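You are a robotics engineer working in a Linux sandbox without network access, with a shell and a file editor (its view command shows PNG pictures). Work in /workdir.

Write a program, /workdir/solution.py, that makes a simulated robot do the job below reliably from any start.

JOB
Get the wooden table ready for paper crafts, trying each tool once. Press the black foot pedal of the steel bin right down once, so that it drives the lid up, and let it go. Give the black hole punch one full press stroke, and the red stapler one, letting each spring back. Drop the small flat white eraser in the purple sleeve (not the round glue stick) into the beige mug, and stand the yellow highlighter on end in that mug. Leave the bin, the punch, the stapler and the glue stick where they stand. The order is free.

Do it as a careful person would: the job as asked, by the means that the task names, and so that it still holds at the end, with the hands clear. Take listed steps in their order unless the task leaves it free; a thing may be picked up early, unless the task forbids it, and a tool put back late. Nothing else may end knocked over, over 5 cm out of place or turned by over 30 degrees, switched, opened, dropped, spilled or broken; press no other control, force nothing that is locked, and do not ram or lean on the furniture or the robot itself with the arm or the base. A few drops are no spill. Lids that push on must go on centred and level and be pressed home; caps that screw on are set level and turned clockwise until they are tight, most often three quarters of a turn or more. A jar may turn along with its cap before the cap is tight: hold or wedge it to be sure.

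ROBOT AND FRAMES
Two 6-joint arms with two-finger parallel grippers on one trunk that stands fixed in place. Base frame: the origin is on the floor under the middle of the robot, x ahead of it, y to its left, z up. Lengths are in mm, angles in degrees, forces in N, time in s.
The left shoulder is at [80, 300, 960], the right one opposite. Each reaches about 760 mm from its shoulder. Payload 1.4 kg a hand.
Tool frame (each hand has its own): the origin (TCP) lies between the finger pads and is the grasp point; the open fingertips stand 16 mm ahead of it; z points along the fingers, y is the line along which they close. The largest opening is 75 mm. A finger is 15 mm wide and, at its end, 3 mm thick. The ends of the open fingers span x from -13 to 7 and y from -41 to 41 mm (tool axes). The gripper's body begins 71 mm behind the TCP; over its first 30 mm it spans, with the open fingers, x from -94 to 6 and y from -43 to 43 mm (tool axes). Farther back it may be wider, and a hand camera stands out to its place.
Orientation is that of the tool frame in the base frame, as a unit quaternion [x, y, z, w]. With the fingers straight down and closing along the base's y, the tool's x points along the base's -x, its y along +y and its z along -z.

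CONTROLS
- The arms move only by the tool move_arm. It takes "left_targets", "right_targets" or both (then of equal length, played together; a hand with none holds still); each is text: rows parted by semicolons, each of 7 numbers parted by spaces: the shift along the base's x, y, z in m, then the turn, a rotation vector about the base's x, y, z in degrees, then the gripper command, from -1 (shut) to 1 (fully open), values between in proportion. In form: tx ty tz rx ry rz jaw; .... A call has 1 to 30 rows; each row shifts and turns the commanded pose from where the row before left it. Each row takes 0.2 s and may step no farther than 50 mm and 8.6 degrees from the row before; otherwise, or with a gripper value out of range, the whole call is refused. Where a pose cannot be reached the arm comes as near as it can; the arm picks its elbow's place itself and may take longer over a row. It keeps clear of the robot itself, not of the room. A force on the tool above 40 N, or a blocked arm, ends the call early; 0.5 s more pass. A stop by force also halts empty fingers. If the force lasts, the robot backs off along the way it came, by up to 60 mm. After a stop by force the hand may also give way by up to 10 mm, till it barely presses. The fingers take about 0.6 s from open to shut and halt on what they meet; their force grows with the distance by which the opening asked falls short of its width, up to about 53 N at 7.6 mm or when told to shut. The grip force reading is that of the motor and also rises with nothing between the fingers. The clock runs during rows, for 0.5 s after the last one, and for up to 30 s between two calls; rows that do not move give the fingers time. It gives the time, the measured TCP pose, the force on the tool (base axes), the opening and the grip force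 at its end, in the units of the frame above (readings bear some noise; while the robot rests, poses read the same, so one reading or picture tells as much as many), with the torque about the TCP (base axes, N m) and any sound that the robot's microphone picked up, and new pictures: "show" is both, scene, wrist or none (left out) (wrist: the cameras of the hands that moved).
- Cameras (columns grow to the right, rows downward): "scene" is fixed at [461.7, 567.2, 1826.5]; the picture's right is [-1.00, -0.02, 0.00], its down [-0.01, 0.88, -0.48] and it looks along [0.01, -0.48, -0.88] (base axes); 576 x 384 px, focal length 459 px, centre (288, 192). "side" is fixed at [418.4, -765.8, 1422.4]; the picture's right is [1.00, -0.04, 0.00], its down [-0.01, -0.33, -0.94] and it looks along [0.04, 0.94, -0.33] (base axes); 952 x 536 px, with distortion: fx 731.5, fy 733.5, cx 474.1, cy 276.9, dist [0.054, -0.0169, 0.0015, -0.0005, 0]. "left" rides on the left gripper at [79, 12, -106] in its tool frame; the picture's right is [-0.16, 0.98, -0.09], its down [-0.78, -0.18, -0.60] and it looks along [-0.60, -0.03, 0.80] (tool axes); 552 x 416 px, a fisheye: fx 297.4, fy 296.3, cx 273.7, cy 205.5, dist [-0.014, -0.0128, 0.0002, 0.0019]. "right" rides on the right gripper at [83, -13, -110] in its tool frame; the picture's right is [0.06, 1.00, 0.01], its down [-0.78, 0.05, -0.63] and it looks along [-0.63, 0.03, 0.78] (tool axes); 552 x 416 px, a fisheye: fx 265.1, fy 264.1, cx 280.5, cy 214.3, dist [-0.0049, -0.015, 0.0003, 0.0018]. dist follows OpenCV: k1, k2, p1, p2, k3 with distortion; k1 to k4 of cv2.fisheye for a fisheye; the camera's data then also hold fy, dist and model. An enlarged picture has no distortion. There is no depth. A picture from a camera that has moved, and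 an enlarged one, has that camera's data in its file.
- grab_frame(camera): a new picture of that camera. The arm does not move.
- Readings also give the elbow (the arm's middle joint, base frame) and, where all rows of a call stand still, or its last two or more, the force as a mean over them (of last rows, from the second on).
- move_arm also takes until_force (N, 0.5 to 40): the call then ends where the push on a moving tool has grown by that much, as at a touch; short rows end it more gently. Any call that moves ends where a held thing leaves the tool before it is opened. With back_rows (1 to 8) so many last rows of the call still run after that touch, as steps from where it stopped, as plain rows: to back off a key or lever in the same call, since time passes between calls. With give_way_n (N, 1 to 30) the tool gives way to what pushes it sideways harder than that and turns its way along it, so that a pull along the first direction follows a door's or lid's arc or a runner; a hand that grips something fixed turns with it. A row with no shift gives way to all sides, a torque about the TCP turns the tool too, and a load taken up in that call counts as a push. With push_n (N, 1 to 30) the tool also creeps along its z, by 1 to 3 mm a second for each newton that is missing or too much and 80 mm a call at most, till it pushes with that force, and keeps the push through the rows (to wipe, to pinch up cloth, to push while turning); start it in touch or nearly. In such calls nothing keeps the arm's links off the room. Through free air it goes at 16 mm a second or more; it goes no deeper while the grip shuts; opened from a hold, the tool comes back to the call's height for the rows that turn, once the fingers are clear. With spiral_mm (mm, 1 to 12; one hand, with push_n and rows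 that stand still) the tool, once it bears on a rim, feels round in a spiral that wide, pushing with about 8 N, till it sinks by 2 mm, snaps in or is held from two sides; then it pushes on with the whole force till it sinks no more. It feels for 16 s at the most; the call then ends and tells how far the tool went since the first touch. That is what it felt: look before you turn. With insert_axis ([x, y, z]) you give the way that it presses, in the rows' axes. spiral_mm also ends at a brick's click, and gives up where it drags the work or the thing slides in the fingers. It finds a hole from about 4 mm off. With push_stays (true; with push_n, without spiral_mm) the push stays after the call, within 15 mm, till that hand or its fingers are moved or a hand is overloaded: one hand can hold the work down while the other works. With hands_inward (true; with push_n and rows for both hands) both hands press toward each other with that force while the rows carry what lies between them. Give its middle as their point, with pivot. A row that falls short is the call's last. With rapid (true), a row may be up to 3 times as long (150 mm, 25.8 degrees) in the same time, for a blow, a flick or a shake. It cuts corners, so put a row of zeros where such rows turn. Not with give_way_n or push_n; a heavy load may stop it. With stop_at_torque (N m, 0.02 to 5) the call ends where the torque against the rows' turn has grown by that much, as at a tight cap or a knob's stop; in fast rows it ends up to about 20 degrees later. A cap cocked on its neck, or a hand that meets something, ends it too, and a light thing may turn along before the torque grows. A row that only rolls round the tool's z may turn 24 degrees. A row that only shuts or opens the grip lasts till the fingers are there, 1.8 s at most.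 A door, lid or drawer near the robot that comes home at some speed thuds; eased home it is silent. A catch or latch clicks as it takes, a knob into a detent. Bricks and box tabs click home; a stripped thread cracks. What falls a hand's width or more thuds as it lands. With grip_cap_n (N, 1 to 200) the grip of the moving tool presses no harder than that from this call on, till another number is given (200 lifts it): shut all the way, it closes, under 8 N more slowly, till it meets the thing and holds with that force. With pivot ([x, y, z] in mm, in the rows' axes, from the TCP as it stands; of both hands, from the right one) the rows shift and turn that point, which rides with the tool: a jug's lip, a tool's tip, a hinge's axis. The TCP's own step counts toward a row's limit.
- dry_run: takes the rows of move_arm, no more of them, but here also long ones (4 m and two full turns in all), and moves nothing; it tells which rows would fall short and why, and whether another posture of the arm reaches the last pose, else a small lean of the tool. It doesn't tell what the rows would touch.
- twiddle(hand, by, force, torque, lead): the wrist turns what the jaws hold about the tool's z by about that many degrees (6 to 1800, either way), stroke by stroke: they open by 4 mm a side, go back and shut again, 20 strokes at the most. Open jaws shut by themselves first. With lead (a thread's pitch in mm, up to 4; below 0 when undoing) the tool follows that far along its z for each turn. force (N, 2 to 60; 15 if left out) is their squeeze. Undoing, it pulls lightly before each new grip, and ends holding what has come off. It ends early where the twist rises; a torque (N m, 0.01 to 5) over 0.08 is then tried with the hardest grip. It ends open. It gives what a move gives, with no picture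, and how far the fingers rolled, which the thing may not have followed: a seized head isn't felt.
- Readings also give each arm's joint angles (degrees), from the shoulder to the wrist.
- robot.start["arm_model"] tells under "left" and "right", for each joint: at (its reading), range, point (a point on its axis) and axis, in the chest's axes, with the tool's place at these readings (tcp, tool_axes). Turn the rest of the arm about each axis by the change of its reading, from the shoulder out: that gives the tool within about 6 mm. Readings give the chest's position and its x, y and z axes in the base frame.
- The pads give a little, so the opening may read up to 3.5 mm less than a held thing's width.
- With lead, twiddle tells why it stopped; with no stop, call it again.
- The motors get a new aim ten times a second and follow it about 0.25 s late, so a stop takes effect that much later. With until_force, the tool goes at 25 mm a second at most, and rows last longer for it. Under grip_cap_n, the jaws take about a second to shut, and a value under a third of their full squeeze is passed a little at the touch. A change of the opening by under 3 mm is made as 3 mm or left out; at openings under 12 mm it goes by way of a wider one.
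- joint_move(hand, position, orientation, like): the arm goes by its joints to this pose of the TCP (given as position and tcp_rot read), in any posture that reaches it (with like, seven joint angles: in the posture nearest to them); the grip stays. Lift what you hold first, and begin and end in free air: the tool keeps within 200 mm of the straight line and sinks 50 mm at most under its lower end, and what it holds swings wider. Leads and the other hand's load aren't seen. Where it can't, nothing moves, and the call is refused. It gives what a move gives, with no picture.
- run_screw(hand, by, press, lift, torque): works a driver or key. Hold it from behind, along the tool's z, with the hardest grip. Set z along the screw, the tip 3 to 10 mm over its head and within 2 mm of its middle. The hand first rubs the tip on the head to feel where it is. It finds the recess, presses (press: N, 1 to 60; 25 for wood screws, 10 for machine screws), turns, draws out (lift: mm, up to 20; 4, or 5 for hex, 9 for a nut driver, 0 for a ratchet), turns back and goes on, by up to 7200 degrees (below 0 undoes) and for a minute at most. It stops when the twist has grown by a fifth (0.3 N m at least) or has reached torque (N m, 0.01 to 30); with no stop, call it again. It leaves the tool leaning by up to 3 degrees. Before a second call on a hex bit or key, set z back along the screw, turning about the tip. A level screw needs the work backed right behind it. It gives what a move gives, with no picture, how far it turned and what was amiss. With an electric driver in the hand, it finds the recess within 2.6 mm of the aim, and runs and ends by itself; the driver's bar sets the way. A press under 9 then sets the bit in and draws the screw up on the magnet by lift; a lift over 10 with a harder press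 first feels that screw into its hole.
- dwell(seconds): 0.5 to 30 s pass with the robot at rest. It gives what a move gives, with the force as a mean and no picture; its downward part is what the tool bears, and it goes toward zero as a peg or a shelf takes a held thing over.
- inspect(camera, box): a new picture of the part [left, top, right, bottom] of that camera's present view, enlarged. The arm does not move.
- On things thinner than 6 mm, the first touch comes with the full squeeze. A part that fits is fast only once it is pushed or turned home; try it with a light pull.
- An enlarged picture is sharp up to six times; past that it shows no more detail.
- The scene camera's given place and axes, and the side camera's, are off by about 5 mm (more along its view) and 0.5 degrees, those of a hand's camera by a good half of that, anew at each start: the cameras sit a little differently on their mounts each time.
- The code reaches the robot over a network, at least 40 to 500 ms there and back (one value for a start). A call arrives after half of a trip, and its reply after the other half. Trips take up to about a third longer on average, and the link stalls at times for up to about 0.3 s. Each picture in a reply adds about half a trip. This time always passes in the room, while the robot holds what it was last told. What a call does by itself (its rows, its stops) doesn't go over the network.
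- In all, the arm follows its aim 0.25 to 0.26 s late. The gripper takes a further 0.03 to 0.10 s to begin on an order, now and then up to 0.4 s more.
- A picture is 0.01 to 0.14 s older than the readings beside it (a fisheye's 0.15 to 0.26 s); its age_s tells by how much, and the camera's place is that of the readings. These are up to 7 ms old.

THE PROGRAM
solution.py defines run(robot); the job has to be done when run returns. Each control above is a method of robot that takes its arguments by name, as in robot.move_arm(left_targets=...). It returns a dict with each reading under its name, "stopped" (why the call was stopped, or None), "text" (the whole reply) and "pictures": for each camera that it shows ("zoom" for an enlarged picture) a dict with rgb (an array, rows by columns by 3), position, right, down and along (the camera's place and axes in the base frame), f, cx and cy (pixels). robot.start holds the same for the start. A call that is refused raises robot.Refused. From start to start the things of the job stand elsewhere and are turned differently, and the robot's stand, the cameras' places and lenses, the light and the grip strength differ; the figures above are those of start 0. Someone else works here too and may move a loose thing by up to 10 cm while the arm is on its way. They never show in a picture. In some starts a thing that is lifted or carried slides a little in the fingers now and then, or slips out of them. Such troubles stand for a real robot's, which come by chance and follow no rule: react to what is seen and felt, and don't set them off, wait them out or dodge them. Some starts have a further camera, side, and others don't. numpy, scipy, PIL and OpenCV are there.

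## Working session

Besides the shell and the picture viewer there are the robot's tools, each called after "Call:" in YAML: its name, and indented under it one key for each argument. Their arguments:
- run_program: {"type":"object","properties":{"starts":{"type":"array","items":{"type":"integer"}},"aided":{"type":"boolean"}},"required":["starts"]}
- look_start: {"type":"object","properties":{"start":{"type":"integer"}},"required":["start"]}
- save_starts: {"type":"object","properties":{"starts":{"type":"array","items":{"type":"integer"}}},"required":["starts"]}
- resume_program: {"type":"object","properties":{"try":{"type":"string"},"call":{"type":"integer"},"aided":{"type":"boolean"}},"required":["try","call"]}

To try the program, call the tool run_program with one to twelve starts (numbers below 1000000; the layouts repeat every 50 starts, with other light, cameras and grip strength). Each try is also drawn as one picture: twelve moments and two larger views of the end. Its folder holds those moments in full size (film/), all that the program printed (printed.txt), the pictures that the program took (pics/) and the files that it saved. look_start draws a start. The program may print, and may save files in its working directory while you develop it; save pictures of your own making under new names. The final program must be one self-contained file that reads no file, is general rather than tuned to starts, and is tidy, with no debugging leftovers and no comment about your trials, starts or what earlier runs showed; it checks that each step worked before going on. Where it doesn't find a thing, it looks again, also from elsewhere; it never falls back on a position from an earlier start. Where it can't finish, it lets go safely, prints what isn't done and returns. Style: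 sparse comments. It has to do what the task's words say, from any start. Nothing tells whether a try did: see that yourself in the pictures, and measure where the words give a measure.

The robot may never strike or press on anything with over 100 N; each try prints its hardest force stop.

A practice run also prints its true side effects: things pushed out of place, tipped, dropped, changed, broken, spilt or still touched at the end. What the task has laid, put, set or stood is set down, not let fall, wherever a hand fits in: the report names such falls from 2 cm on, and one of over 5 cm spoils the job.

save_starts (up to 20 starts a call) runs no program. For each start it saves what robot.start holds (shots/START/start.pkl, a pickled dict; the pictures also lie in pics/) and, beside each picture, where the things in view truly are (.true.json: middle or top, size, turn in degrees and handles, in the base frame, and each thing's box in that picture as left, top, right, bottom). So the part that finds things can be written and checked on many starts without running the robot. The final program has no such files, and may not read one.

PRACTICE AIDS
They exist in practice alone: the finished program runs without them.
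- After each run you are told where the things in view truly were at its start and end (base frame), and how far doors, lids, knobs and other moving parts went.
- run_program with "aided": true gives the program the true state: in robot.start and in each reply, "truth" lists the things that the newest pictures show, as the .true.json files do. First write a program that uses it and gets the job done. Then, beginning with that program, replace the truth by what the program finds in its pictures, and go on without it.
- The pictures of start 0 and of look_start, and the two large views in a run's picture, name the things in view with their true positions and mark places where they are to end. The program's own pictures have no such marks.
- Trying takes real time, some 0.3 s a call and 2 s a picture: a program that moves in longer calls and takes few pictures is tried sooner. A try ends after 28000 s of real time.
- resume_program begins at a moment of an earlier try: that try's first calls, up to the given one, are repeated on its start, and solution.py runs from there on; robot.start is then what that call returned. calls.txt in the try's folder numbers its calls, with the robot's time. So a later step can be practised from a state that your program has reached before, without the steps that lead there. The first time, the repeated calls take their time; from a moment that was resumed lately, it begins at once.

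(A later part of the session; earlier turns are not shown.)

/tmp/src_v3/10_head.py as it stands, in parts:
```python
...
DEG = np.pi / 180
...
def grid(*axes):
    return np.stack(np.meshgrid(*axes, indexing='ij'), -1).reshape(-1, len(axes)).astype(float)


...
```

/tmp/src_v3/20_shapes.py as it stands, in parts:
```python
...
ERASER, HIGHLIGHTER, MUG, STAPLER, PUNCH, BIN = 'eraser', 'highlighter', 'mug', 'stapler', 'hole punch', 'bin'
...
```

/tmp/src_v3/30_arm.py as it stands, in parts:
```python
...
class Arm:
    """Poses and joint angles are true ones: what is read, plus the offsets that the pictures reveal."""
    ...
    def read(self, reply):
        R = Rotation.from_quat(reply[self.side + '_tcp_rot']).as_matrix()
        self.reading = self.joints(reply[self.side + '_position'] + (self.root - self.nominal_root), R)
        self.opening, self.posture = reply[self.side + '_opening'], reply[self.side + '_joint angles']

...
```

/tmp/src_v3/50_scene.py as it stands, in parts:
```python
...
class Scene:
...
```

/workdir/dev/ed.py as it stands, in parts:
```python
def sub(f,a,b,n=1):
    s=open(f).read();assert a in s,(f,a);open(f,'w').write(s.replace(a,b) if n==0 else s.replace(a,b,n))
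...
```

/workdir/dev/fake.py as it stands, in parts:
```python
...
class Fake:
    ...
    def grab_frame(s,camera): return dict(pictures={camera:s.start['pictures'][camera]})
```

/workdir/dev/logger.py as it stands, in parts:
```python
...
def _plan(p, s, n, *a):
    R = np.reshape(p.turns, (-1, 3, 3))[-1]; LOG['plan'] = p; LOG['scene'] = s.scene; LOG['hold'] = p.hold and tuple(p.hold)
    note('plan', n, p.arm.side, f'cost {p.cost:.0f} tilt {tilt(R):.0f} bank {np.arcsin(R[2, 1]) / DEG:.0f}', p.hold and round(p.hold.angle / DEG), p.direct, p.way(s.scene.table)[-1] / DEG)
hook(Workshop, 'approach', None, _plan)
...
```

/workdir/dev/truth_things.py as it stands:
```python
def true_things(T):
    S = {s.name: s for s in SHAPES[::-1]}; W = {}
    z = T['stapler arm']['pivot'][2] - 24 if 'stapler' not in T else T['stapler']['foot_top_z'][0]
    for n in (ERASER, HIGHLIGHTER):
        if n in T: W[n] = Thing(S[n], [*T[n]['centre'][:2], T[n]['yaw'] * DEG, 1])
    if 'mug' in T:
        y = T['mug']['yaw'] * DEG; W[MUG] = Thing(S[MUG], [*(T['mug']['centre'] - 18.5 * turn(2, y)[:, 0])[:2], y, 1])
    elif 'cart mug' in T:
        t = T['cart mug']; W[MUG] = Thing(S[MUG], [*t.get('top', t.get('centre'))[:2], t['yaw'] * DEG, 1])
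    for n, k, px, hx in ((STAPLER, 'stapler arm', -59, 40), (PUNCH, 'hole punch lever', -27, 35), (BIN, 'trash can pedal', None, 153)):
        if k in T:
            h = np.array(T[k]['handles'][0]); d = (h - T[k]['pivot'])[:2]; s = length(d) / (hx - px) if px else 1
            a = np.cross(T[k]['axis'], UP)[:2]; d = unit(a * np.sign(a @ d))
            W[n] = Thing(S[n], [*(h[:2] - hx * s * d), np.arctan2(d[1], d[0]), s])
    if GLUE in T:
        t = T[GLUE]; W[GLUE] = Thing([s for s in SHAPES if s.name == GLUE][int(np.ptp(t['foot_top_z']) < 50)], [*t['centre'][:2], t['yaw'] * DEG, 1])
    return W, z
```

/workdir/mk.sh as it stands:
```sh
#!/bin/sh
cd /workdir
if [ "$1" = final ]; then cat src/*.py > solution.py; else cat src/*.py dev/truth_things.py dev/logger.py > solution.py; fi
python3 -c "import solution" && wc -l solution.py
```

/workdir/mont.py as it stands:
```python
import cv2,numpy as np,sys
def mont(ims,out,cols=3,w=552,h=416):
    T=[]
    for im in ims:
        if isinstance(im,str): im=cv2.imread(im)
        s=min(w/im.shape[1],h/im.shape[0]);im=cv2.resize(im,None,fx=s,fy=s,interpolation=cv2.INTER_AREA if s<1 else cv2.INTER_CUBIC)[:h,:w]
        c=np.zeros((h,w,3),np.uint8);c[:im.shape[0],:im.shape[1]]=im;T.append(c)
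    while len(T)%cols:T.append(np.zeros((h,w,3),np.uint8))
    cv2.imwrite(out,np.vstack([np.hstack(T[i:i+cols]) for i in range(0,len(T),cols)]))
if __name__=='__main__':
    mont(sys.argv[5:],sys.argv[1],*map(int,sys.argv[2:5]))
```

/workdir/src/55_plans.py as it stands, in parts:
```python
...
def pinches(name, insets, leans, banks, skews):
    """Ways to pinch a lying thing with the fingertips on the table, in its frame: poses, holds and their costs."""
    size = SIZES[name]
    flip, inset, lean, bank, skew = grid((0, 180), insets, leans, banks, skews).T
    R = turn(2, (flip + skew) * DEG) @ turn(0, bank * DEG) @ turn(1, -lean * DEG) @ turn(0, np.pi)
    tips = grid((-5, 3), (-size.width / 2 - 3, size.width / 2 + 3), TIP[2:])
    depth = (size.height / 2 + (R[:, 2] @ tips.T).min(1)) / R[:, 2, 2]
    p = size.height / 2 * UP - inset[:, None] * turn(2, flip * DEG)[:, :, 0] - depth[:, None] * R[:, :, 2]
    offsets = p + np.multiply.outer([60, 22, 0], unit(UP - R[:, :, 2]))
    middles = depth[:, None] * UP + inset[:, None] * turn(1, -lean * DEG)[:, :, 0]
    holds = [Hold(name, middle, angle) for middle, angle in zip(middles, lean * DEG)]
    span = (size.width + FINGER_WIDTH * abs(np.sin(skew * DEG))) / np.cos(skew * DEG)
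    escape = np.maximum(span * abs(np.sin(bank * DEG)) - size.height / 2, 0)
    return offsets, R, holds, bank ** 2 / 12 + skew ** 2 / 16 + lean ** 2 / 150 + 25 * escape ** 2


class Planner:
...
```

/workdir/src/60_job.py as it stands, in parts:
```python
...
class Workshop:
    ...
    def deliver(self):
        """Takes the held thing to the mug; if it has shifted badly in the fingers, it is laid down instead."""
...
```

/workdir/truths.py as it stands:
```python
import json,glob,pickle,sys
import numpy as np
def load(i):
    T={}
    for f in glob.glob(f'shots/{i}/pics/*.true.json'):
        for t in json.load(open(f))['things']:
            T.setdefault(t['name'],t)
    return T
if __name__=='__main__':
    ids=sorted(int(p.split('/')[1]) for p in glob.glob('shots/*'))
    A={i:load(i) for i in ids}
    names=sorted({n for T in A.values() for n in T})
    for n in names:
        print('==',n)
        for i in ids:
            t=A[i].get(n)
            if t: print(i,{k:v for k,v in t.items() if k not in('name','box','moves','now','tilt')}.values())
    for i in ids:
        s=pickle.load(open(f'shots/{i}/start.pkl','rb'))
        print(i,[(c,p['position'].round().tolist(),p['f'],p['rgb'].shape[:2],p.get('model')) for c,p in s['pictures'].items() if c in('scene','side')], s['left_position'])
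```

```bash
cd /workdir && awk '/plan highlighter/{p=1} p' runs/050_start480/notes.txt | grep -v "times; it" | cut -c1-200; grep -B1 "plan highlighter" runs/050_start480/notes.txt runs/047_start430/notes.txt runs/043_start430/notes.txt | grep "in place" | sed 's/{.*}//'; ls runs/050_start480/pics/*.png | xargs -n1 basename | tr '\n' ' ' | cut -c380-700;  ls runs/047_start430/pics/*.png | xargs -n1 basename | tr '\n' ' ' | cut -c300-600
```

```text
[121|27] plan highlighter left cost 103 tilt 30 bank 0 30 True [  20.5   22.1  103.1   43.6  -28.  -113. ]
[122|27]    at [-4.4  2.8 27.5] rot 1 lag 1 aimz -6 open 45.3 [-1.2, 0.8, 2.6] 
[123|27]    at [-1.1  2.   0.3] rot 1 lag 1 aimz -8 open 45.3 [-0.6, 2.3, 5.3] 
[124|27]    at [-1.   1.9  0.3] rot 1 lag 1 aimz -11 open 45.3 [0.8, 4.5, 5.5] 
[125|27]    at [-1.1  1.7  0.2] rot 1 lag 1 aimz -13 open 45.3 [-1.3, 5.1, 6.3] 
[126|27]    at [-1.3  1.5  0.1] rot 2 lag 2 aimz -13 open 45.1 [-1.2, 5.5, 6.4] 
[128|28]       truth highlighter [529.0, 308.0, 914.0] -> [508.0, 270.0, 913.0] -73.0 155 [901.0, 925.0]
[128|28]    at [ 0.1 -3.2 -0.3] rot 2 lag 2 aimz -13 open 16.6 [-3.6, 1.9, 3.7] 
[129|28]       truth highlighter [508.0, 270.0, 913.0] -> [512.0, 270.0, 914.0] -69.0 153 [901.0, 926.0]
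[129|28]    at [ 1.1 -3.7 -0.1] rot 2 lag 2 aimz -13 open 15.2 [-4.2, 0.8, 3.6] 
[130|28]       truth highlighter [512.0, 270.0, 914.0] -> [500.0, 281.0, 961.0] -70.0 151 [949.0, 972.0]
[130|28]    at [-14.8   3.3  49.5] rot 1 lag 1 aimz 8 open 15.2 [0.1, -0.4, -3.3] 
[131|28]       truth highlighter [500.0, 281.0, 961.0] -> [710.0, 216.0, 1078.0] 34.0 64 [1020.0, 1136.0]
[132|28]       truth highlighter [710.0, 216.0, 1078.0] -> [711.0, 215.0, 1079.0] 34.0 64 [1020.0, 1137.0]
[134|30] in place mug True {'sta': 1, 'mug': 1, 'hol': 1, 'bin': 2, 'glu': 1, 'nap': 1} err(0,-1,-0,3)
[134|30] plan mug left cost 49 tilt 61 bank 3 30 True [ -3.6  55.4  32.9  33.3 -21.6  15.9]
[136|32] in hand highlighter [39.8  0.  32.1] 30 -> [18.6  0.  24.2] 37 true [50.1 20.7 40. ]
[136|32] LAY
[137|32]       truth highlighter [711.0, 215.0, 1079.0] -> [556.0, 99.0, 913.0] -173.0 91 [904.0, 922.0]
[137|32] ODD stopped in row 8 (left hand): the held thing left the tool; the commanded pose is now the measured one
[139|32] TROUBLE the left arm stopped in row 8 (left hand): the held thing left the tool; the commanded pose is now the measured one
[144|35] find highlighter [556.9  96.6   3.3   1. ] err(1,-2,-0,0)
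[148|37] in place highlighter True {'sta': 2, 'mug': 1, 'hol': 1, 'bin': 1, 'glu': 1, 'nap': 1, 'hig': 1} err(1,-2,-0,-0)
[148|37] plan highlighter left cost 95 tilt 21 bank -5 20 True [-35.8  41.2  68.   65.8  20.  118.6]
[149|37]    at [ 3.7  2.8 23.8] rot 1 lag 1 aimz -2 open 45.3 [3.4, -2.3, 2.4] 
[150|37]    at [-0.4  0.6  3. ] rot 1 lag 1 aimz -7 open 45.3 [-0.4, -0.8, 2.4] 
[151|37]    at [-0.8  0.2  0.8] rot 1 lag 1 aimz -10 open 45.1 [0.8, -2.1, 4.0] 
[153|38]       truth highlighter [556.0, 99.0, 913.0] -> [557.0, 110.0, 914.0] -154.0 113 [903.0, 925.0]
[153|38]    at [-2.2  2.7 -0.2] rot 2 lag 2 aimz -9 open 16.6 [-3.4, 2.7, 1.5] 
[154|38]    at [-2.2  2.7 -0.2] rot 2 lag 2 aimz -9 open 16.1 [-3.7, 1.3, 0.1] 
[155|38]       truth highlighter [556.0, 110.0, 914.0] -> [547.0, 112.0, 973.0] -153.0 112 [962.0, 985.0]
[156|38]       truth highlighter [547.0, 112.0, 973.0] -> [530.0, 95.0, 913.0] 134.0 124 [901.0, 926.0]
[156|38] ODD stopped in row 9 (left hand): the held thing left the tool; the commanded pose is now the measured one
[157|38]       truth highlighter [530.0, 95.0, 913.0] -> [527.0, 91.0, 913.0] 134.0 90 [905.0, 922.0]
[158|38] TROUBLE the left arm stopped in row 9 (left hand): the held thing left the tool; the commanded pose is now the measured one
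[163|41] find highlighter [526.9  89.    2.4   1. ] err(-0,-2,-0,1)
[167|43] in place highlighter True {'sta': 2, 'mug': 1, 'hol': 1, 'bin': 1, 'glu': 1, 'nap': 1, 'hig': 2} err(0,-2,-0,0)
[167|43] plan highlighter left cost 142 tilt 20 bank 0 -20 False [-21.9  40.   64.6  57.   -7.8  22. ]
[168|43]    at [ 2.7 -1.5 28.6] rot 1 lag 1 aimz -7 open 45.1 [0.5, 0.1, 2.6] 
[169|43]    at [0.8 0.2 0.8] rot 0 lag 0 aimz -10 open 45.1 [3.3, -0.3, 6.7] 
[170|43]    at [0.7 0.3 0.7] rot 1 lag 1 aimz -12 open 45.1 [6.1, -0.5, 7.8] 
[171|43]    at [ 0.8 -0.3  0.4] rot 1 lag 1 aimz -14 open 45.1 [5.0, -1.4, 8.8] 
[173|44]       truth highlighter [527.0, 91.0, 913.0] -> [523.0, 87.0, 913.0] 136.0 71 [902.0, 924.0]
[173|44]    at [1.1 5.3 0.5] rot 1 lag 1 aimz -14 open 16.6 [-0.7, 0.0, 4.9] 
[174|44]    at [1.2 5.2 0.5] rot 1 lag 1 aimz -14 open 16.1 [-1.9, 0.2, 3.7] 
[175|44]       truth highlighter [523.0, 86.0, 913.0] -> [518.0, 92.0, 973.0] 136.0 70 [961.0, 984.0]
[175|44] LAY
[176|44]       truth highlighter [518.0, 92.0, 973.0] -> [492.0, 136.0, 966.0] 101.0 66 [952.0, 979.0]
[177|44]       truth highlighter [492.0, 136.0, 966.0] -> [496.0, 135.0, 933.0] 101.0 65 [920.0, 947.0]
[178|44]       truth highlighter [496.0, 135.0, 933.0] -> [498.0, 130.0, 917.0] 101.0 65 [904.0, 929.0]
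[179|44]       truth highlighter [498.0, 130.0, 917.0] -> [498.0, 129.0, 915.0] 101.0 65 [902.0, 927.0]
[180|44]       truth highlighter [498.0, 129.0, 915.0] -> [499.0, 129.0, 913.0] 101.0 72 [903.0, 924.0]
[186|47] find highlighter [499.  126.9   1.8   1. ] err(-0,-2,-0,0)
[191|49] in place highlighter True {'sta': 1, 'mug': 1, 'hol': 1, 'bin': 1, 'glu': 1, 'nap': 1, 'hig': 2} err(0,-2,-0,0)
[191|49] plan highlighter left cost 55 tilt 20 bank 0 20 True [  -3.5   31.3   84.5   58.9  -19.3 -105.6]
[192|49]    at [ 7.1 -1.2 27.2] rot 1 lag 1 aimz -6 open 45.1 [0.6, 0.7, 1.7] 
[193|49]    at [-0.9  0.4 -0.7] rot 1 lag 1 aimz -7 open 44.9 [1.1, 1.3, 3.9] 
[194|49]    at [-0.5  0.2 -0.7] rot 1 lag 1 aimz -8 open 44.9 [-0.8, 0.1, 3.8] 
[196|50]    at [-1.1 -1.2 -0.4] rot 1 lag 1 aimz -8 open 22.1 [-4.0, -0.1, 0.3] 
[197|50]    at [-1.5  1.6 -0.3] rot 1 lag 1 aimz -9 open 16.1 [3.1, 1.1, 3.9] 
[198|50]       truth highlighter [498.0, 129.0, 914.0] -> [494.0, 136.0, 963.0] 102.0 74 [951.0, 974.0]
[198|50]    at [ 8.9  2.7 50.4] rot 1 lag 1 aimz 9 open 16.1 [0.7, -0.7, -1.3] 
[199|50]       truth highlighter [494.0, 136.0, 963.0] -> [701.0, 193.0, 1094.0] -173.0 92 [1033.0, 1156.0]
[202|52] in place mug True {'sta': 1, 'mug': 1, 'hol': 1, 'bin': 1, 'glu': 1, 'nap': 1} err(0,-2,-0,3)
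[202|52] plan mug left cost 45 tilt 72 bank 5 20 True [-16.   50.1  51.8   9.8  31.   -6. ]
[204|54] in hand highlighter [43.2  0.  24.5] 20 -> [43.2  0.  24.5] 20 true [40.8  0.5 22.4]
[204|54] STAND lean [ 0.  -5.5] at top [-14.6  -2.9] foot [12.  24.   5.8] closing [-0.3  1.   0.1] mug [715.4 181.3] holds 20 20
[205|54]       truth highlighter [701.0, 193.0, 1095.0] -> [722.0, 196.0, 993.0] -126.0 95 [932.0, 1055.0]
[205|54]    at [-5.2  4.3 19.4] rot 2 lag 1 aimz -5 open 16.1 [-2.3, -0.6, 1.0] 
[206|54]       truth highlighter [722.0, 196.0, 993.0] -> [728.0, 200.0, 976.0] -126.0 95 [914.0, 1038.0]
[206|54]    at [0.9 1.  2.5] rot 2 lag 0 aimz -7 open 16.1 [2.9, -1.7, 1.9] 
[210|57]       truth highlighter [728.0, 200.0, 976.0] -> [712.0, 187.0, 961.0] -137.0 114 [907.0, 1016.0]
[210|57]    at [1.5 1.3 1.1] rot 2 lag 0 aimz -6 open 32.9 [-7.6, 2.2, -0.8] 
[214|58] shows highlighter True
runs/050_start480/notes.txt-[121|27] in place highlighter True  err(-1,-0,-0,-0)
runs/050_start480/notes.txt-[148|37] in place highlighter True  err(1,-2,-0,-0)
runs/050_start480/notes.txt-[167|43] in place highlighter True  err(0,-2,-0,0)
runs/050_start480/notes.txt-[191|49] in place highlighter True  err(0,-2,-0,0)
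runs/047_start430/notes.txt-[114|25] in place highlighter True  err(-1,3,-2,-0)
runs/043_start430/notes.txt-[132|28] in place highlighter True  err(-1,3,-2,-0)
 136_left.png 140_left.png 141_scene.png 147_left.png 154_left.png 155_scene.png 156_zoom.png 157_zoom.png 164_left.png 165_scene.png 166_side.png 169_left.png 170_scene.png 174_left.png 184_left.png 185_scene.png 186_side.png 189_left.png 190_scene.png 195_left.png 208_left.png 209_scene.png 210_side.png 214_left.png 2
9_left.png 120_scene.png 123_left.png 124_scene.png 129_left.png 134_left.png 135_scene.png 140_left.png 146_left.png 147_scene.png 148_zoom.png 149_zoom.png 152_left.png 153_scene.png 154_zoom.png 155_zoom.png 158_left.png 159_scene.png 160_zoom.png 161_zoom.png 168_left.png 169_scene.png 173_left.p
```

```bash
cd /workdir && python3 - <<'E'
import cv2
from mont import mont
P='runs/050_start480/pics/'
c=lambda f:cv2.imread(f)[90:290,150:410]
mont([P+'147_left.png',c(P+'147_left.png'),c(P+'154_left.png'),P+'156_zoom.png',P+'157_zoom.png',c('runs/047_start430/pics/140_left.png')],'view/m480.png',3,520,400)
E
```

```text
(no output)
```

View /workdir/view/m480.png

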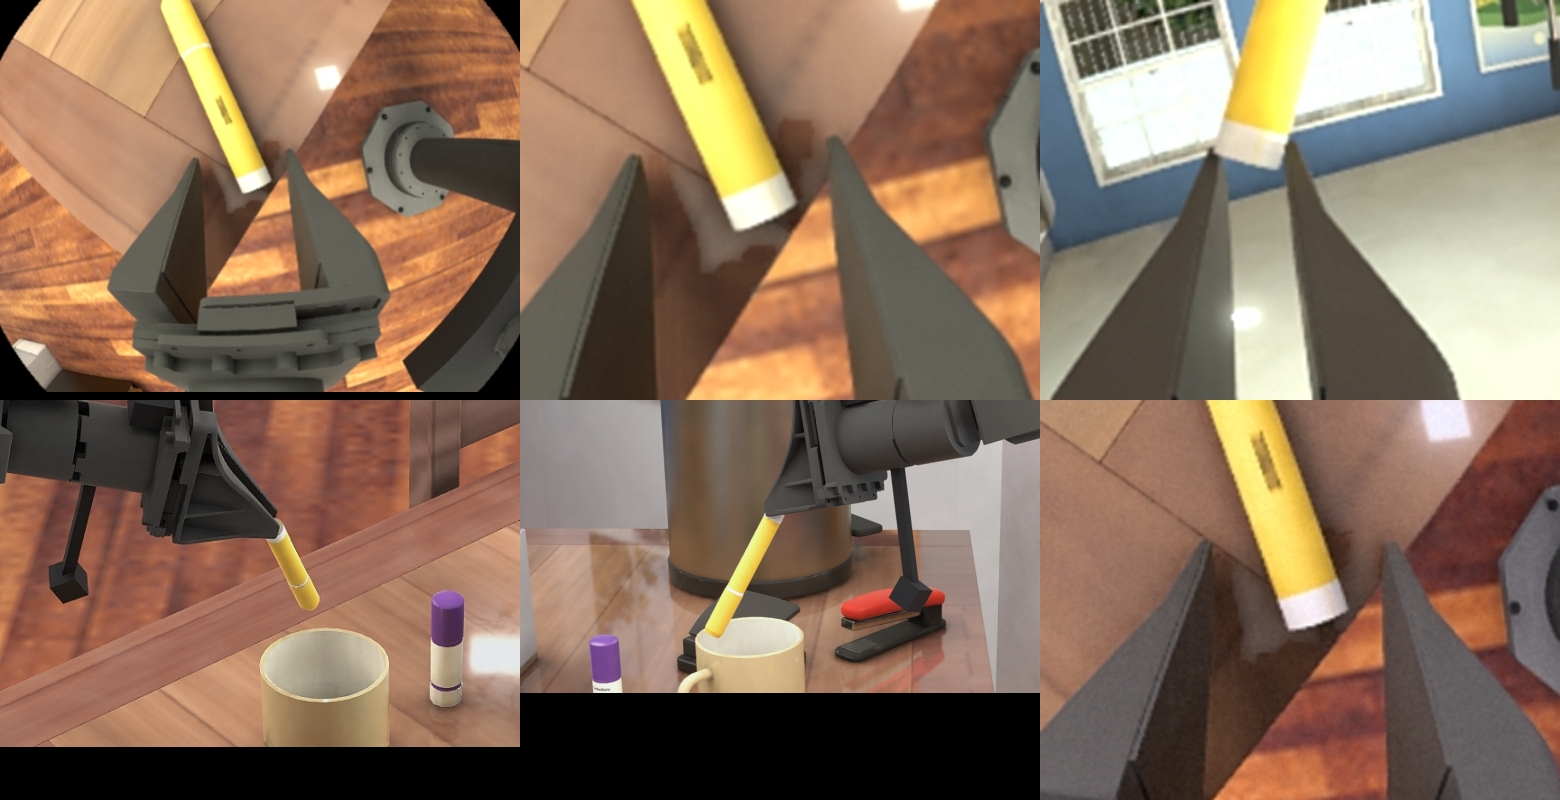

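```bash
cd /workdir && cat > dev/inset.py <<'E'
exec(open('dev/lab.py').read())
for d in sys.argv[1:]:
    L=pickle.load(open(d+'/log.pkl','rb'))
    r=types.SimpleNamespace(start=L['start']);arms=[Arm(r,s) for s in('left','right')];sc=Scene(arms)
    sc.things,sc.state[0]=true_things({t['name']:t for t in L['start']['truth']});pl=Planner(sc);del sc.things[ERASER]
    o=[]
    for lean in (0,10,20,30):
        o.append(f'l{lean}: '+' '.join(f"{pl.deliver(arms[0],pinches(HIGHLIGHTER,[i],[lean],[0],[0])[2][0]).cost:.0f}" for i in (46,42,38,34,30)))
    print(d[-3:],sc.things[MUG].place[:2],*o,sep=' | ',flush=True)
E
python3 dev/inset.py runs/050_*
```

```text
452 | [532.1 235.5] | l0: 44 56 81 99 107 | l10: 24 42 53 55 71 | l20: 9 19 33 49 47 | l30: 3 6 14 26 43
460 | [587.4 216.7] | l0: 44 56 81 99 107 | l10: 24 41 53 55 72 | l20: 9 19 33 53 47 | l30: 3 6 14 26 43
467 | [513.7 188.9] | l0: 44 56 81 99 107 | l10: 25 42 52 56 72 | l20: 9 19 33 49 47 | l30: 2 5 14 26 42
470 | [728.3 296.6] | l0: 43 55 82 106 113 | l10: 26 41 64 62 78 | l20: 16 26 39 61 88 | l30: 10 13 22 35 53
472 | [617.5 179.3] | l0: 44 56 81 99 107 | l10: 25 41 52 56 72 | l20: 9 19 33 53 47 | l30: 2 5 14 26 43
479 | [576.7 154.2] | l0: 44 57 81 99 107 | l10: 25 41 52 56 72 | l20: 9 19 33 53 47 | l30: 2 5 14 26 43
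480 | [715.1 183. ] | l0: 50 56 82 106 114 | l10: 30 46 65 63 79 | l20: 17 26 40 61 89 | l30: 10 13 22 34 53
481 | [622.  130.8] | l0: 44 57 80 99 107 | l10: 25 41 52 56 72 | l20: 9 20 33 54 55 | l30: 2 5 14 27 45
```

```bash
cd /workdir && python3 - <<'E'
exec(open('/workdir/dev/ed.py').read())
f='src/55_plans.py'
sub(f,'''    flip, inset, lean, bank, skew = grid((0, 180), insets, leans, banks, skews).T
''','''    flip, wanted, lean, bank, skew = grid((0, 180), insets, leans, banks, skews).T
    # Fingers that close askew on a thing's end squeeze it out, so they take it nearer to its middle.
    inset = wanted * (1 - abs(skew) / 85)
''')
sub(f,'''    return offsets, R, holds, bank ** 2 / 12 + skew ** 2 / 16 + lean ** 2 / 150 + 25 * escape ** 2
''','''    cost = bank ** 2 / 12 + skew ** 2 / 16 + lean ** 2 / 150 + 25 * escape ** 2 + (wanted - inset) ** 2 / 10
    return offsets, R, holds, cost
''')
sub('dev/logger.py',"p.hold and round(p.hold.angle / DEG), p.direct,","p.hold and round(p.hold.angle / DEG), p.direct, p.hold and f'inset {p.hold.middle[0] / np.cos(p.hold.angle):.0f}' or '',")
E
./mk.sh
```

```text
1616 solution.py
```

Call:
run_program:
  starts: [480,470,460,430,402,220]
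  aided: true

```text
start 480: the program ran to its end; ended at 297 s after 184 calls; force stops 0; side effects: none; picture: runs/051_start480/film.png
truly, at the start (base frame, mm): trash can pedal middle [704.0, -402.0, 944.0], turned to -0.0 degrees (shut 0.0, open 6.0); hole punch lever middle [759.0, 15.0, 960.0], turned to -0.0 degrees (shut 0.0, open 16.0); stapler arm middle [609.0, -68.0, 949.0], turned to -0.0 degrees (shut 0.0, open 9.0); eraser middle [545.0, 50.0, 911.0], turned 116.0 degrees; cart mug top [716.0, 183.0, 910.0], turned 54.0 degrees; highlighter middle [529.0, 308.0, 914.0], turned -29.0 degrees; stapler middle [610.0, -67.0, 922.0], turned -127.0 degrees; mug middle [726.0, 198.0, 955.0], turned 54.0 degrees; trash can middle [813.0, -299.0, 1078.0], turned -47.0 degrees
truly, at the end (base frame, mm): trash can pedal middle [704.0, -402.0, 944.0], turned to -0.0 degrees (shut 0.0, open 6.0); hole punch lever middle [760.0, 15.0, 960.0], turned to -0.0 degrees (shut 0.0, open 16.0); stapler arm middle [609.0, -68.0, 949.0], turned to -0.0 degrees (shut 0.0, open 9.0); eraser middle [718.0, 189.0, 916.0], turned 153.0 degrees; cart mug top [716.0, 183.0, 910.0], turned 54.0 degrees; highlighter middle [693.0, 167.0, 971.0], turned -31.0 degrees; stapler middle [610.0, -67.0, 922.0], turned -127.0 degrees
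truly, parts that move: trash can pedal turns from 0 (shut) to 6 (open) degrees: -0 at the start, -0 to 6.5 on the way, -0 at the end; hole punch lever turns from 0 (shut) to 16 (open) degrees: -0 at the start, -0 to 16 on the way, -0 at the end; stapler arm turns from 0 (shut) to 9 (open) degrees: -0 at the start, -0 to 9 on the way, -0 at the end; trash can lid turns from 0 (shut) to 94 (open) degrees: -0 at the start, -0 to 37.3 on the way, -0 at the end
the left arm stopped in row 5 (left hand): the held thing left the tool; the commanded pose is now the measured one
Done.

start 470: the program ran to its end; ended at 253 s after 158 calls; force stops 0; side effects: none; picture: runs/051_start470/film.png
truly, at the start (base frame, mm): trash can pedal middle [651.0, -351.0, 937.0], turned to -0.0 degrees (shut 0.0, open 6.0); hole punch lever middle [771.0, 64.0, 952.0], turned to -0.0 degrees (shut 0.0, open 16.0); stapler arm middle [613.0, -9.0, 938.0], turned to -0.0 degrees (shut 0.0, open 9.0); eraser middle [542.0, 136.0, 904.0], turned 11.0 degrees; cart mug top [728.0, 297.0, 903.0], turned -172.0 degrees; highlighter middle [586.0, 413.0, 907.0], turned 38.0 degrees; mug middle [710.0, 294.0, 948.0], turned -172.0 degrees; stapler middle [613.0, -8.0, 914.0], turned -114.0 degrees; hole punch middle [778.0, 70.0, 916.0], turned -53.0 degrees
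truly, at the end (base frame, mm): trash can pedal middle [651.0, -351.0, 937.0], turned to -0.0 degrees (shut 0.0, open 6.0); hole punch lever middle [771.0, 64.0, 952.0], turned to -0.0 degrees (shut 0.0, open 16.0); stapler arm middle [613.0, -9.0, 938.0], turned to -0.0 degrees (shut 0.0, open 9.0); eraser middle [726.0, 301.0, 914.0], turned -33.0 degrees; cart mug top [728.0, 297.0, 903.0], turned -172.0 degrees; highlighter middle [748.0, 320.0, 964.0], turned 25.0 degrees; stapler middle [613.0, -8.0, 914.0], turned -114.0 degrees; mug middle [710.0, 294.0, 948.0], turned -172.0 degrees
truly, parts that move: trash can pedal turns from 0 (shut) to 6 (open) degrees: -0 at the start, -0 to 6.5 on the way, -0 at the end; hole punch lever turns from 0 (shut) to 16 (open) degrees: -0 at the start, -0 to 16 on the way, -0 at the end; stapler arm turns from 0 (shut) to 9 (open) degrees: -0 at the start, -0 to 9 on the way, -0 at the end; trash can lid turns from 0 (shut) to 94 (open) degrees: -0 at the start, -0 to 29.1 on the way, -0 at the end
Done.

start 460: the program ran to its end; ended at 303 s after 184 calls; force stops 0; side effects: none; picture: runs/051_start460/film.png
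truly, at the start (base frame, mm): trash can pedal middle [485.0, -244.0, 933.0], turned to -0.0 degrees (shut 0.0, open 6.0); hole punch lever middle [670.0, 75.0, 949.0], turned to -0.0 degrees (shut 0.0, open 16.0); stapler arm middle [523.0, 13.0, 935.0], turned to -0.0 degrees (shut 0.0, open 9.0); eraser middle [480.0, 143.0, 900.0], turned 32.0 degrees; cart mug top [588.0, 216.0, 899.0], turned -18.0 degrees; highlighter middle [524.0, 468.0, 903.0], turned -7.0 degrees; mug middle [605.0, 211.0, 944.0], turned -18.0 degrees; trash can middle [635.0, -242.0, 1067.0], turned -89.0 degrees; stapler middle [523.0, 14.0, 910.0], turned -67.0 degrees; hole punch middle [676.0, 83.0, 912.0], turned -37.0 degrees
truly, at the end (base frame, mm): trash can pedal middle [485.0, -244.0, 933.0], turned to -0.0 degrees (shut 0.0, open 6.0); hole punch lever middle [670.0, 75.0, 949.0], turned to -0.0 degrees (shut 0.0, open 16.0); stapler arm middle [523.0, 13.0, 935.0], turned to -0.0 degrees (shut 0.0, open 9.0); eraser middle [585.0, 211.0, 905.0], turned 20.0 degrees; cart mug top [588.0, 216.0, 899.0], turned -18.0 degrees; highlighter middle [604.0, 193.0, 960.0], turned -64.0 degrees; mug middle [605.0, 211.0, 944.0], turned -18.0 degrees; trash can middle [635.0, -242.0, 1067.0], turned -89.0 degrees; trash can lid middle [634.0, -242.0, 1257.0], turned to -0.0 degrees (shut 0.0, open 94.0); stapler middle [523.0, 14.0, 910.0], turned -67.0 degrees
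truly, parts that move: trash can pedal turns from 0 (shut) to 6 (open) degrees: -0 at the start, -0 to 6.5 on the way, -0 at the end; hole punch lever turns from 0 (shut) to 16 (open) degrees: -0 at the start, -0 to 16 on the way, -0 at the end; stapler arm turns from 0 (shut) to 9 (open) degrees: -0 at the start, -0 to 9 on the way, -0 at the end; trash can lid turns from 0 (shut) to 94 (open) degrees: -0 at the start, -0 to 22.7 on the way, -0 at the end
Done.

start 430: the program ran to its end; ended at 269 s after 169 calls; force stops 1, the hardest at 79 N; side effects: none; picture: runs/051_start430/film.png
truly, at the start (base frame, mm): trash can pedal middle [704.0, -402.0, 944.0], turned to -0.0 degrees (shut 0.0, open 6.0); hole punch lever middle [759.0, 15.0, 960.0], turned to -0.0 degrees (shut 0.0, open 16.0); stapler arm middle [609.0, -68.0, 949.0], turned to -0.0 degrees (shut 0.0, open 9.0); eraser middle [545.0, 50.0, 911.0], turned 116.0 degrees; cart mug top [716.0, 183.0, 910.0], turned 54.0 degrees; highlighter middle [529.0, 308.0, 914.0], turned -29.0 degrees; stapler middle [610.0, -67.0, 922.0], turned -127.0 degrees; mug middle [726.0, 198.0, 955.0], turned 54.0 degrees; trash can middle [813.0, -299.0, 1078.0], turned -47.0 degrees
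truly, at the end (base frame, mm): trash can pedal middle [705.0, -403.0, 944.0], turned to -0.0 degrees (shut 0.0, open 6.0); hole punch lever middle [760.0, 16.0, 960.0], turned to -0.0 degrees (shut 0.0, open 16.0); stapler arm middle [609.0, -68.0, 949.0], turned to -0.0 degrees (shut 0.0, open 9.0); eraser middle [717.0, 171.0, 916.0], turned -171.0 degrees; cart mug top [716.0, 183.0, 910.0], turned 54.0 degrees; highlighter middle [712.0, 203.0, 971.0], turned -35.0 degrees; stapler middle [610.0, -67.0, 922.0], turned -127.0 degrees
truly, parts that move: trash can pedal turns from 0 (shut) to 6 (open) degrees: -0 at the start, -0 to 6.5 on the way, -0 at the end; hole punch lever turns from 0 (shut) to 16 (open) degrees: -0 at the start, -0 to 16 on the way, -0 at the end; stapler arm turns from 0 (shut) to 9 (open) degrees: -0 at the start, -0 to 9 on the way, -0 at the end; trash can lid turns from 0 (shut) to 94 (open) degrees: -0 at the start, -0 to 13.6 on the way, -0 at the end
the right arm stopped in row 6 (right hand): the force on the tool passed its limit at 79 N (the readings are from after the stop); the commanded pose is now the measured one
Done.

start 402: the program ran to its end; ended at 359 s after 216 calls; force stops 0; side effects: none; picture: runs/051_start402/film.png
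truly, at the start (base frame, mm): trash can pedal middle [552.0, -68.0, 933.0], turned to -0.0 degrees (shut 0.0, open 6.0); hole punch lever middle [646.0, 112.0, 951.0], turned to -0.0 degrees (shut 0.0, open 16.0); stapler arm middle [498.0, 34.0, 935.0], turned to -0.0 degrees (shut 0.0, open 9.0); eraser middle [437.0, 174.0, 899.0], turned 145.0 degrees; cart mug top [532.0, 236.0, 899.0], turned 24.0 degrees; highlighter middle [501.0, 410.0, 902.0], turned 166.0 degrees; mug middle [549.0, 243.0, 944.0], turned 24.0 degrees; stapler middle [497.0, 35.0, 910.0], turned -75.0 degrees; trash can middle [665.0, -166.0, 1066.0], turned -131.0 degrees; hole punch middle [654.0, 105.0, 913.0], turned -129.0 degrees
truly, at the end (base frame, mm): trash can pedal middle [552.0, -68.0, 933.0], turned to -0.0 degrees (shut 0.0, open 6.0); hole punch lever middle [646.0, 112.0, 951.0], turned to -0.0 degrees (shut 0.0, open 16.0); stapler arm middle [498.0, 34.0, 935.0], turned to -0.0 degrees (shut 0.0, open 9.0); eraser middle [543.0, 244.0, 904.0], turned 90.0 degrees; cart mug top [538.0, 238.0, 899.0], turned 28.0 degrees; highlighter middle [539.0, 237.0, 950.0], turned -2.0 degrees; mug middle [555.0, 247.0, 944.0], turned 28.0 degrees; stapler middle [497.0, 35.0, 910.0], turned -75.0 degrees; trash can middle [665.0, -166.0, 1066.0], turned -131.0 degrees; hole punch middle [654.0, 105.0, 913.0], turned -129.0 degrees
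truly, parts that move: trash can pedal turns from 0 (shut) to 6 (open) degrees: -0 at the start, -0 to 6.5 on the way, -0 at the end; hole punch lever turns from 0 (shut) to 16 (open) degrees: -0 at the start, -0 to 16 on the way, -0 at the end; stapler arm turns from 0 (shut) to 9 (open) degrees: -0 at the start, -0 to 9 on the way, -0 at the end; trash can lid turns from 0 (shut) to 94 (open) degrees: -0 at the start, -0 to 16.8 on the way, -0 at the end
Done.

start 220: the program ran to its end; ended at 274 s after 181 calls; force stops 0; side effects: none; picture: runs/051_start220/film.png
truly, at the start (base frame, mm): trash can pedal middle [651.0, -351.0, 937.0], turned to -0.0 degrees (shut 0.0, open 6.0); hole punch lever middle [771.0, 64.0, 952.0], turned to -0.0 degrees (shut 0.0, open 16.0); stapler arm middle [613.0, -9.0, 938.0], turned to -0.0 degrees (shut 0.0, open 9.0); eraser middle [542.0, 136.0, 904.0], turned 11.0 degrees; cart mug top [728.0, 297.0, 903.0], turned -172.0 degrees; highlighter middle [586.0, 413.0, 907.0], turned 38.0 degrees; mug middle [710.0, 294.0, 948.0], turned -172.0 degrees; stapler middle [613.0, -8.0, 914.0], turned -114.0 degrees
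truly, at the end (base frame, mm): trash can pedal middle [651.0, -351.0, 937.0], turned to -0.0 degrees (shut 0.0, open 6.0); hole punch lever middle [771.0, 64.0, 952.0], turned to -0.0 degrees (shut 0.0, open 16.0); stapler arm middle [613.0, -9.0, 938.0], turned to -0.0 degrees (shut 0.0, open 9.0); eraser middle [726.0, 304.0, 909.0], turned -40.0 degrees; cart mug top [728.0, 297.0, 903.0], turned -172.0 degrees; highlighter middle [722.0, 278.0, 964.0], turned 9.0 degrees; stapler middle [613.0, -8.0, 914.0], turned -114.0 degrees; mug middle [710.0, 294.0, 948.0], turned -172.0 degrees
truly, parts that move: trash can pedal turns from 0 (shut) to 6 (open) degrees: -0 at the start, -0 to 6.5 on the way, -0 at the end; hole punch lever turns from 0 (shut) to 16 (open) degrees: -0 at the start, -0 to 16 on the way, -0 at the end; stapler arm turns from 0 (shut) to 9 (open) degrees: -0 at the start, -0 to 9 on the way, -0 at the end; trash can lid turns from 0 (shut) to 94 (open) degrees: -0 at the start, -0 to 19.8 on the way, -0 at the end
the eraser is not in the hand
Done.
```

```bash
cd /workdir && sed -n 9,32p runs/051_start430/notes.txt | cut -c1-170; for r in 047_start430 050_start480 051_start480; do grep -B5 "depths bin" runs/$r/notes.txt | cut -c1-130; done;  python3 dev/grips.py 51 12; grep -h "plan highl\|plan eraser" runs/051*/notes.txt | cut -c1-90; grep -B8 -A3 "truth mug" runs/051_start402/notes.txt | cut -c1-150 | head -30
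```

```text
[23|8] in place bin True {'sta': 1, 'hig': 1, 'era': 1, 'mug': 1, 'hol': 1, 'bin': 2, 'glu': 1, 'nap': 1} err(3,1,-2,-1)
[23|8] plan bin right cost 71 tilt 50 bank 11 None True  [-10.7  54.2  41.9  33.9   1.3  13.9]
[24|8]    at [-0.7 -3.4 17.8] rot 0 lag 0 aimz -4 open 0.0 [-9.7, 2.4, -2.0] -0.0 -0.0 F=[] 
[25|8]    at [-0.5  1.6 14.4] rot 1 lag 1 aimz -10 open 0.0 [0.2, 0.4, 1.2] -0.0 -0.0 F=[] 
[26|8]    at [-0.3  1.2  3.3] rot 0 lag 0 aimz 1 open 0.0 [7.4, -0.1, 2.4] 0.0 -0.0 F=[] 
[28|9]    at [-2.6  3.8  2.8] rot 1 lag 1 aimz -5 open 0.0 [8.2, -1.2, 3.6] 0.0 -0.0 F=[] 
[29|9]    at [-0.3 -2.   1. ] rot 0 lag 6 aimz -32 open 0.0 [-7.4, 1.5, 1.2] 0.0 -0.0 F=[3.5] 
[30|9]    at [ 3.1 -3.3  0.5] rot 1 lag 9 aimz -55 open 0.0 [0.0, 0.2, 6.7] 0.0 -0.0 F=[6.] 
[31|9]    at [ 1.8 -2.9 -0.6] rot 1 lag 13 aimz -74 open 0.0 [-0.1, -0.6, 8.4] 0.0 -0.0 F=[8.5] 
[32|9]    at [ 0.9 -2.9 -2.9] rot 1 lag 18 aimz -93 open 0.0 [-7.5, 2.7, 9.4] 0.0 -0.0 F=[11.] 
[33|9]    at [ 2.  -2.6 -4.1] rot 0 lag 23 aimz -113 open 0.0 [4.7, 0.0, 13.9] 0.0 0.3 F=[13.5] 
[34|9]    at [  6.2  -6.4 -10.8] rot 1 lag 26 aimz -125 open 0.0 [-4.8, 0.8, 14.0] 1.3 13.6 F=[16.] 
[35|9] ODD heard: click
[35|9]    at [  8.7  -9.3 -29.9] rot 4 lag 27 aimz -127 open 0.0 [-2.0, 1.2, 14.2] 5.6 13.6 F=[18.5] 
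[36|9]    at [  9.7  -9.9 -38. ] rot 3 lag 31 aimz -151 open 0.0 [-1.6, -0.8, 21.8] 6.5 13.6 F=[21.] 
[37|9]    at [ 19.1   5.6 -43.3] rot 3 lag 37 aimz -167 open 0.0 [-0.8, -1.0, 23.0] 6.5 13.6 F=[23.5] 
[38|9] ODD stops so far: 1, the hardest at 79 N stopped in row 6 (right hand): the force on the tool passed its limit at 79 N (the readings are from after the stop); the 
[39|9] ODD heard: thud stops so far: 1, the hardest at 79 N
[40|9] ODD stops so far: 1, the hardest at 79 N
[40|9] TROUBLE the right arm stopped in row 6 (right hand): the force on the tool passed its limit at 79 N (the readings are from after the stop); the commanded pose is n
[41|9] ODD stops so far: 1, the hardest at 79 N
[42|9] ODD stops so far: 1, the hardest at 79 N
[43|9] ODD stops so far: 1, the hardest at 79 N
[45|11] in place hole punch True {'sta': 2, 'hig': 1, 'era': 1, 'mug': 0, 'hol': 2, 'bin': 1, 'glu': 1, 'nap': 2} err(-0,1,-1,-0)
[35|9] ODD heard: click
[35|9]    at [ 14.7  -5.6 -33.3] rot 4 lag 27 aimz -123 open 0.0 [-2.9, 1.0, 14.0] 6.3 11.5 F=[18.5] 
[36|9]    at [ 12.5  -8.8 -38.9] rot 3 lag 30 aimz -153 open 0.0 [-3.5, -3.2, 21.6] 6.5 11.5 F=[21.] 
[37|9]    at [  6.5  -1.3 -42.6] rot 1 lag 37 aimz -168 open 0.0 [-0.3, -2.2, 22.7] 6.5 11.5 F=[23.5] 
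[38|9]    at [ 13.4  -8.9 -40.3] rot 2 lag 35 aimz -156 open 0.0 [-3.9, -0.5, 20.8] 6.5 11.5 F=[19.9 26.2] 
[38|9] depths bin  [-2.6 -2.6 -4.  -4.  -4.4 -0.5 23.6 26.1 27.5 26.6]
[40|10]    at [  2.3  -4.7 -13. ] rot 1 lag 26 aimz -124 open 0.0 [0.8, -1.8, 13.9] 1.7 18.0 F=[16.] 
[41|10] ODD heard: click
[41|10]    at [  5.1  -2.8 -30.3] rot 1 lag 30 aimz -129 open 0.0 [-1.7, 0.8, 13.7] 5.6 18.0 F=[18.5] 
[42|10]    at [  5.6  -4.5 -38.4] rot 1 lag 36 aimz -152 open 0.0 [4.9, -0.5, 19.9] 6.5 18.0 F=[21.] 
[43|10]    at [  6.6  -3.9 -38.7] rot 1 lag 36 aimz -157 open 0.0 [5.6, -0.9, 20.7] 6.5 18.0 F=[20.6 26.6] 
[43|10] depths bin  [-1.7 -2.2 -3.4 -2.9 -1.   3.3 19.6 24.8 24.7]
[40|10]    at [ 2.7 -4.2 -9.6] rot 1 lag 26 aimz -126 open 0.0 [-0.2, -0.1, 13.9] 1.0 10.1 F=[16.] 
[41|10]    at [  4.5  -4.1 -22.5] rot 1 lag 30 aimz -134 open 0.0 [2.0, 0.0, 14.6] 3.6 37.3 F=[18.5] 
[42|10] ODD heard: click
[42|10]    at [  5.5  -4.1 -37.6] rot 1 lag 34 aimz -145 open 0.0 [-1.2, 0.7, 15.9] 6.5 37.3 F=[21.] 
[43|10]    at [  4.3  -5.5 -39.1] rot 1 lag 36 aimz -159 open 0.0 [-2.8, 0.9, 18.9] 6.5 37.3 F=[21.1 26.6] 
[43|10] depths bin  [-1.6 -2.4 -3.  -3.1 -2.9 -0.2 11.5 24.8 24.8]
7 051_start470 ('left', '49', '10', '0', '10', 'True') 1 0 0 0
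6 051_start480 ('left', '51', '20', '0', '20', 'True') -1 0 0 -2
4 051_start430 ('left', '38', '20', '0', '20', 'True') 0 2 0 3
0 051_start460 ('left', '39', '20', '0', '20', 'True') -1 1 0 1
0 051_start402 ('left', '31', '30', '0', '30', 'True') -1 0 -1 4
0 051_start220 ('left', '51', '30', '0', '30', 'True') 2 -1 0 -2
6 4 [0. 0.] [1. 1.] [-1 -1  0  2]
[85|18] plan eraser left cost 77 tilt 21 bank -5 -20 True inset 0 [-18.3  45.6  56.8  57.7
[107|29] plan eraser left cost 74 tilt 20 bank 0 -20 True inset 0 [-8.4 45.6 57.  57.5  2.
[132|38] plan highlighter left cost 110 tilt 20 bank 0 -20 False inset -30 [  9.8  49.1  5
[156|44] plan highlighter left cost 51 tilt 30 bank 0 30 True inset 46 [-12.9  35.2  85.  
[95|23] plan eraser left cost 204 tilt 5 bank 5 0 False inset 0 [-23.   42.6  61.2  71.9  
[134|38] plan eraser left cost 28 tilt 20 bank 0 20 True inset 0 [-28.8  21.7  99.4  58.1 
[160|45] plan highlighter left cost 86 tilt 10 bank 0 -10 False inset -30 [15.4 34.8 72.9 
[186|51] plan highlighter left cost 31 tilt 30 bank 0 30 True inset 46 [  38.    21.9  103
[85|17] plan eraser left cost 84 tilt 30 bank 5 -30 True inset 0 [-24.8  46.4  55.6  51.3 
[115|26] plan highlighter left cost 94 tilt 20 bank 0 -20 False inset 30 [ 0.8 44.2 57.2 6
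[138|32] plan highlighter left cost 38 tilt 20 bank 0 20 True inset 46 [  19.2   32.6   82
[108|28] plan eraser left cost 73 tilt 40 bank -5 -40 True inset 0 [-26.8  37.5  74.4  40.
[137|35] plan highlighter left cost 95 tilt 11 bank 5 -10 False inset -30 [19.9 40.9 62.8 
[160|41] plan highlighter left cost 39 tilt 20 bank 0 20 True inset 46 [  39.4   29.6   87
[85|18] plan eraser left cost 75 tilt 20 bank 0 -20 True inset 0 [-19.9  48.3  51.9  62.3 
[110|27] plan highlighter left cost 113 tilt 20 bank 0 -20 False inset -30 [  9.8  48.6  5
[133|33] plan highlighter left cost 49 tilt 10 bank 0 10 True inset 46 [-13.5  35.   77.  
[91|18] plan eraser left cost 83 tilt 30 bank 0 -30 True inset 0 [-23.5  50.8  47.7  58.1 
[119|27] plan highlighter left cost 107 tilt 11 bank 5 -10 False inset -30 [ 0.8 36.6 69.2
[142|33] plan highlighter left cost 51 tilt 20 bank 0 20 True inset 46 [ 20.6  26.5  91.6 
[159|39] plan highlighter left cost 51 tilt 20 bank 0 20 True inset 46 [ 21.1  25.9  92.7 
[90|20] in place eraser False {'sta': 2, 'hig': 1, 'mug': 2, 'hol': 2, 'bin': 2, 'glu': 3, 'era': 2} err(-1,1,1,1)
[95|23] in place eraser True {'sta': 3, 'hig': 2, 'mug': 0, 'hol': 3, 'bin': 2, 'glu': 1, 'era': 2} err(-1,1,1,1)
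[95|23] plan eraser left cost 204 tilt 5 bank 5 0 False inset 0 [-23.   42.6  61.2  71.9   2.4  61. ]
[96|23]    at [ 0.1  0.9 18.8] rot 1 lag 1 aimz 3 open 73.9 [9.8, -5.3, 2.8] 
[97|23]    at [0.3 0.9 1.5] rot 1 lag 1 aimz -0 open 73.9 [10.7, -5.1, 3.2] 
[98|23]    at [0.3 0.8 1.4] rot 0 lag 0 aimz -4 open 73.9 [6.9, -4.8, 4.2] 
[99|23]    at [0.4 0.6 1.2] rot 0 lag 0 aimz -5 open 73.9 [5.5, -3.8, 5.3] 
[103|26]       truth eraser [499.0, 165.0, 899.0] -> [497.0, 169.0, 900.0] 96.0 4 [894.0, 907.0]
[103|26]       truth mug [549.0, 243.0, 944.0] -> [555.0, 247.0, 944.0] 28.0 0 [894.0, 994.0]
[103|26]    at [ 0.5 -0.1 -0.2] rot 0 lag 0 aimz -4 open 21.8 [0.6, -0.4, 1.4] 
[104|26]    at [ 0.6 -0.4 -0.3] rot 0 lag 0 aimz -3 open 21.3 [-5.6, 2.0, 0.8] 
[105|26]       truth eraser [497.0, 169.0, 900.0] -> [496.0, 170.0, 962.0] 96.0 4 [955.0, 969.0]
```

```bash
cd /workdir && cat > solution.py <<'E'
import numpy as np
def run(robot):
    robot.grab_frame(camera='right')
    for c in ('scene', 'side'):
        j = robot.grab_frame(camera=c)['pictures'][c]
        d = np.array([700, -402, 930]) - j['position']; z = d @ j['along']
        u, v, h = j['cx'] + j['f'] * (d @ j['right']) / z, j['cy'] + j['f'] * (d @ j['down']) / z, 90 * j['f'] / z
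        try: robot.inspect(camera=c, box=[int(u - 1.5 * h), int(v - h), int(u + 1.5 * h), int(v + h)])
        except Exception as e: print(c, u, v, str(e)[:80])
E
```

```text
(no output)
```

Call:
resume_program:
  try: "051_start430"
  call: 36

```text
start 430: the program ran to its end; ended at 58 s after 5 calls; force stops 0; side effects: trash can pedal is still touched; picture: runs/052_start430/film.png
truly, at the start (base frame, mm): trash can pedal middle [704.0, -402.0, 944.0], turned to -0.0 degrees (shut 0.0, open 6.0); hole punch lever middle [759.0, 15.0, 960.0], turned to -0.0 degrees (shut 0.0, open 16.0); stapler arm middle [609.0, -68.0, 949.0], turned to -0.0 degrees (shut 0.0, open 9.0); eraser middle [545.0, 50.0, 911.0], turned 116.0 degrees; cart mug top [716.0, 183.0, 910.0], turned 54.0 degrees; highlighter middle [529.0, 308.0, 914.0], turned -29.0 degrees; stapler middle [610.0, -67.0, 922.0], turned -127.0 degrees; mug middle [726.0, 198.0, 955.0], turned 54.0 degrees; trash can middle [813.0, -299.0, 1078.0], turned -47.0 degrees
truly, at the end (base frame, mm): trash can pedal middle [705.0, -401.0, 916.0], turned to 6.5 degrees (shut 0.0, open 6.0); hole punch lever middle [759.0, 15.0, 960.0], turned to -0.0 degrees (shut 0.0, open 16.0); stapler arm middle [609.0, -68.0, 949.0], turned to -0.0 degrees (shut 0.0, open 9.0); eraser middle [545.0, 50.0, 911.0], turned 116.0 degrees; highlighter middle [529.0, 308.0, 914.0], turned -29.0 degrees; trash can middle [813.0, -299.0, 1078.0], turned -47.0 degrees; stapler middle [610.0, -67.0, 922.0], turned -127.0 degrees; hole punch middle [764.0, 24.0, 923.0], turned -29.0 degrees
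truly, parts that move: trash can pedal turns from 0 (shut) to 6 (open) degrees: -0 at the start, -0 to 6.5 on the way, 6.5 at the end; hole punch lever turns from 0 (shut) to 16 (open) degrees: -0 at the start, -0 to -0 on the way, -0 at the end; stapler arm turns from 0 (shut) to 9 (open) degrees: -0 at the start, -0 to -0 on the way, -0 at the end; trash can lid turns from 0 (shut) to 94 (open) degrees: -0 at the start, -0 to 13.6 on the way, 13.6 at the end
```

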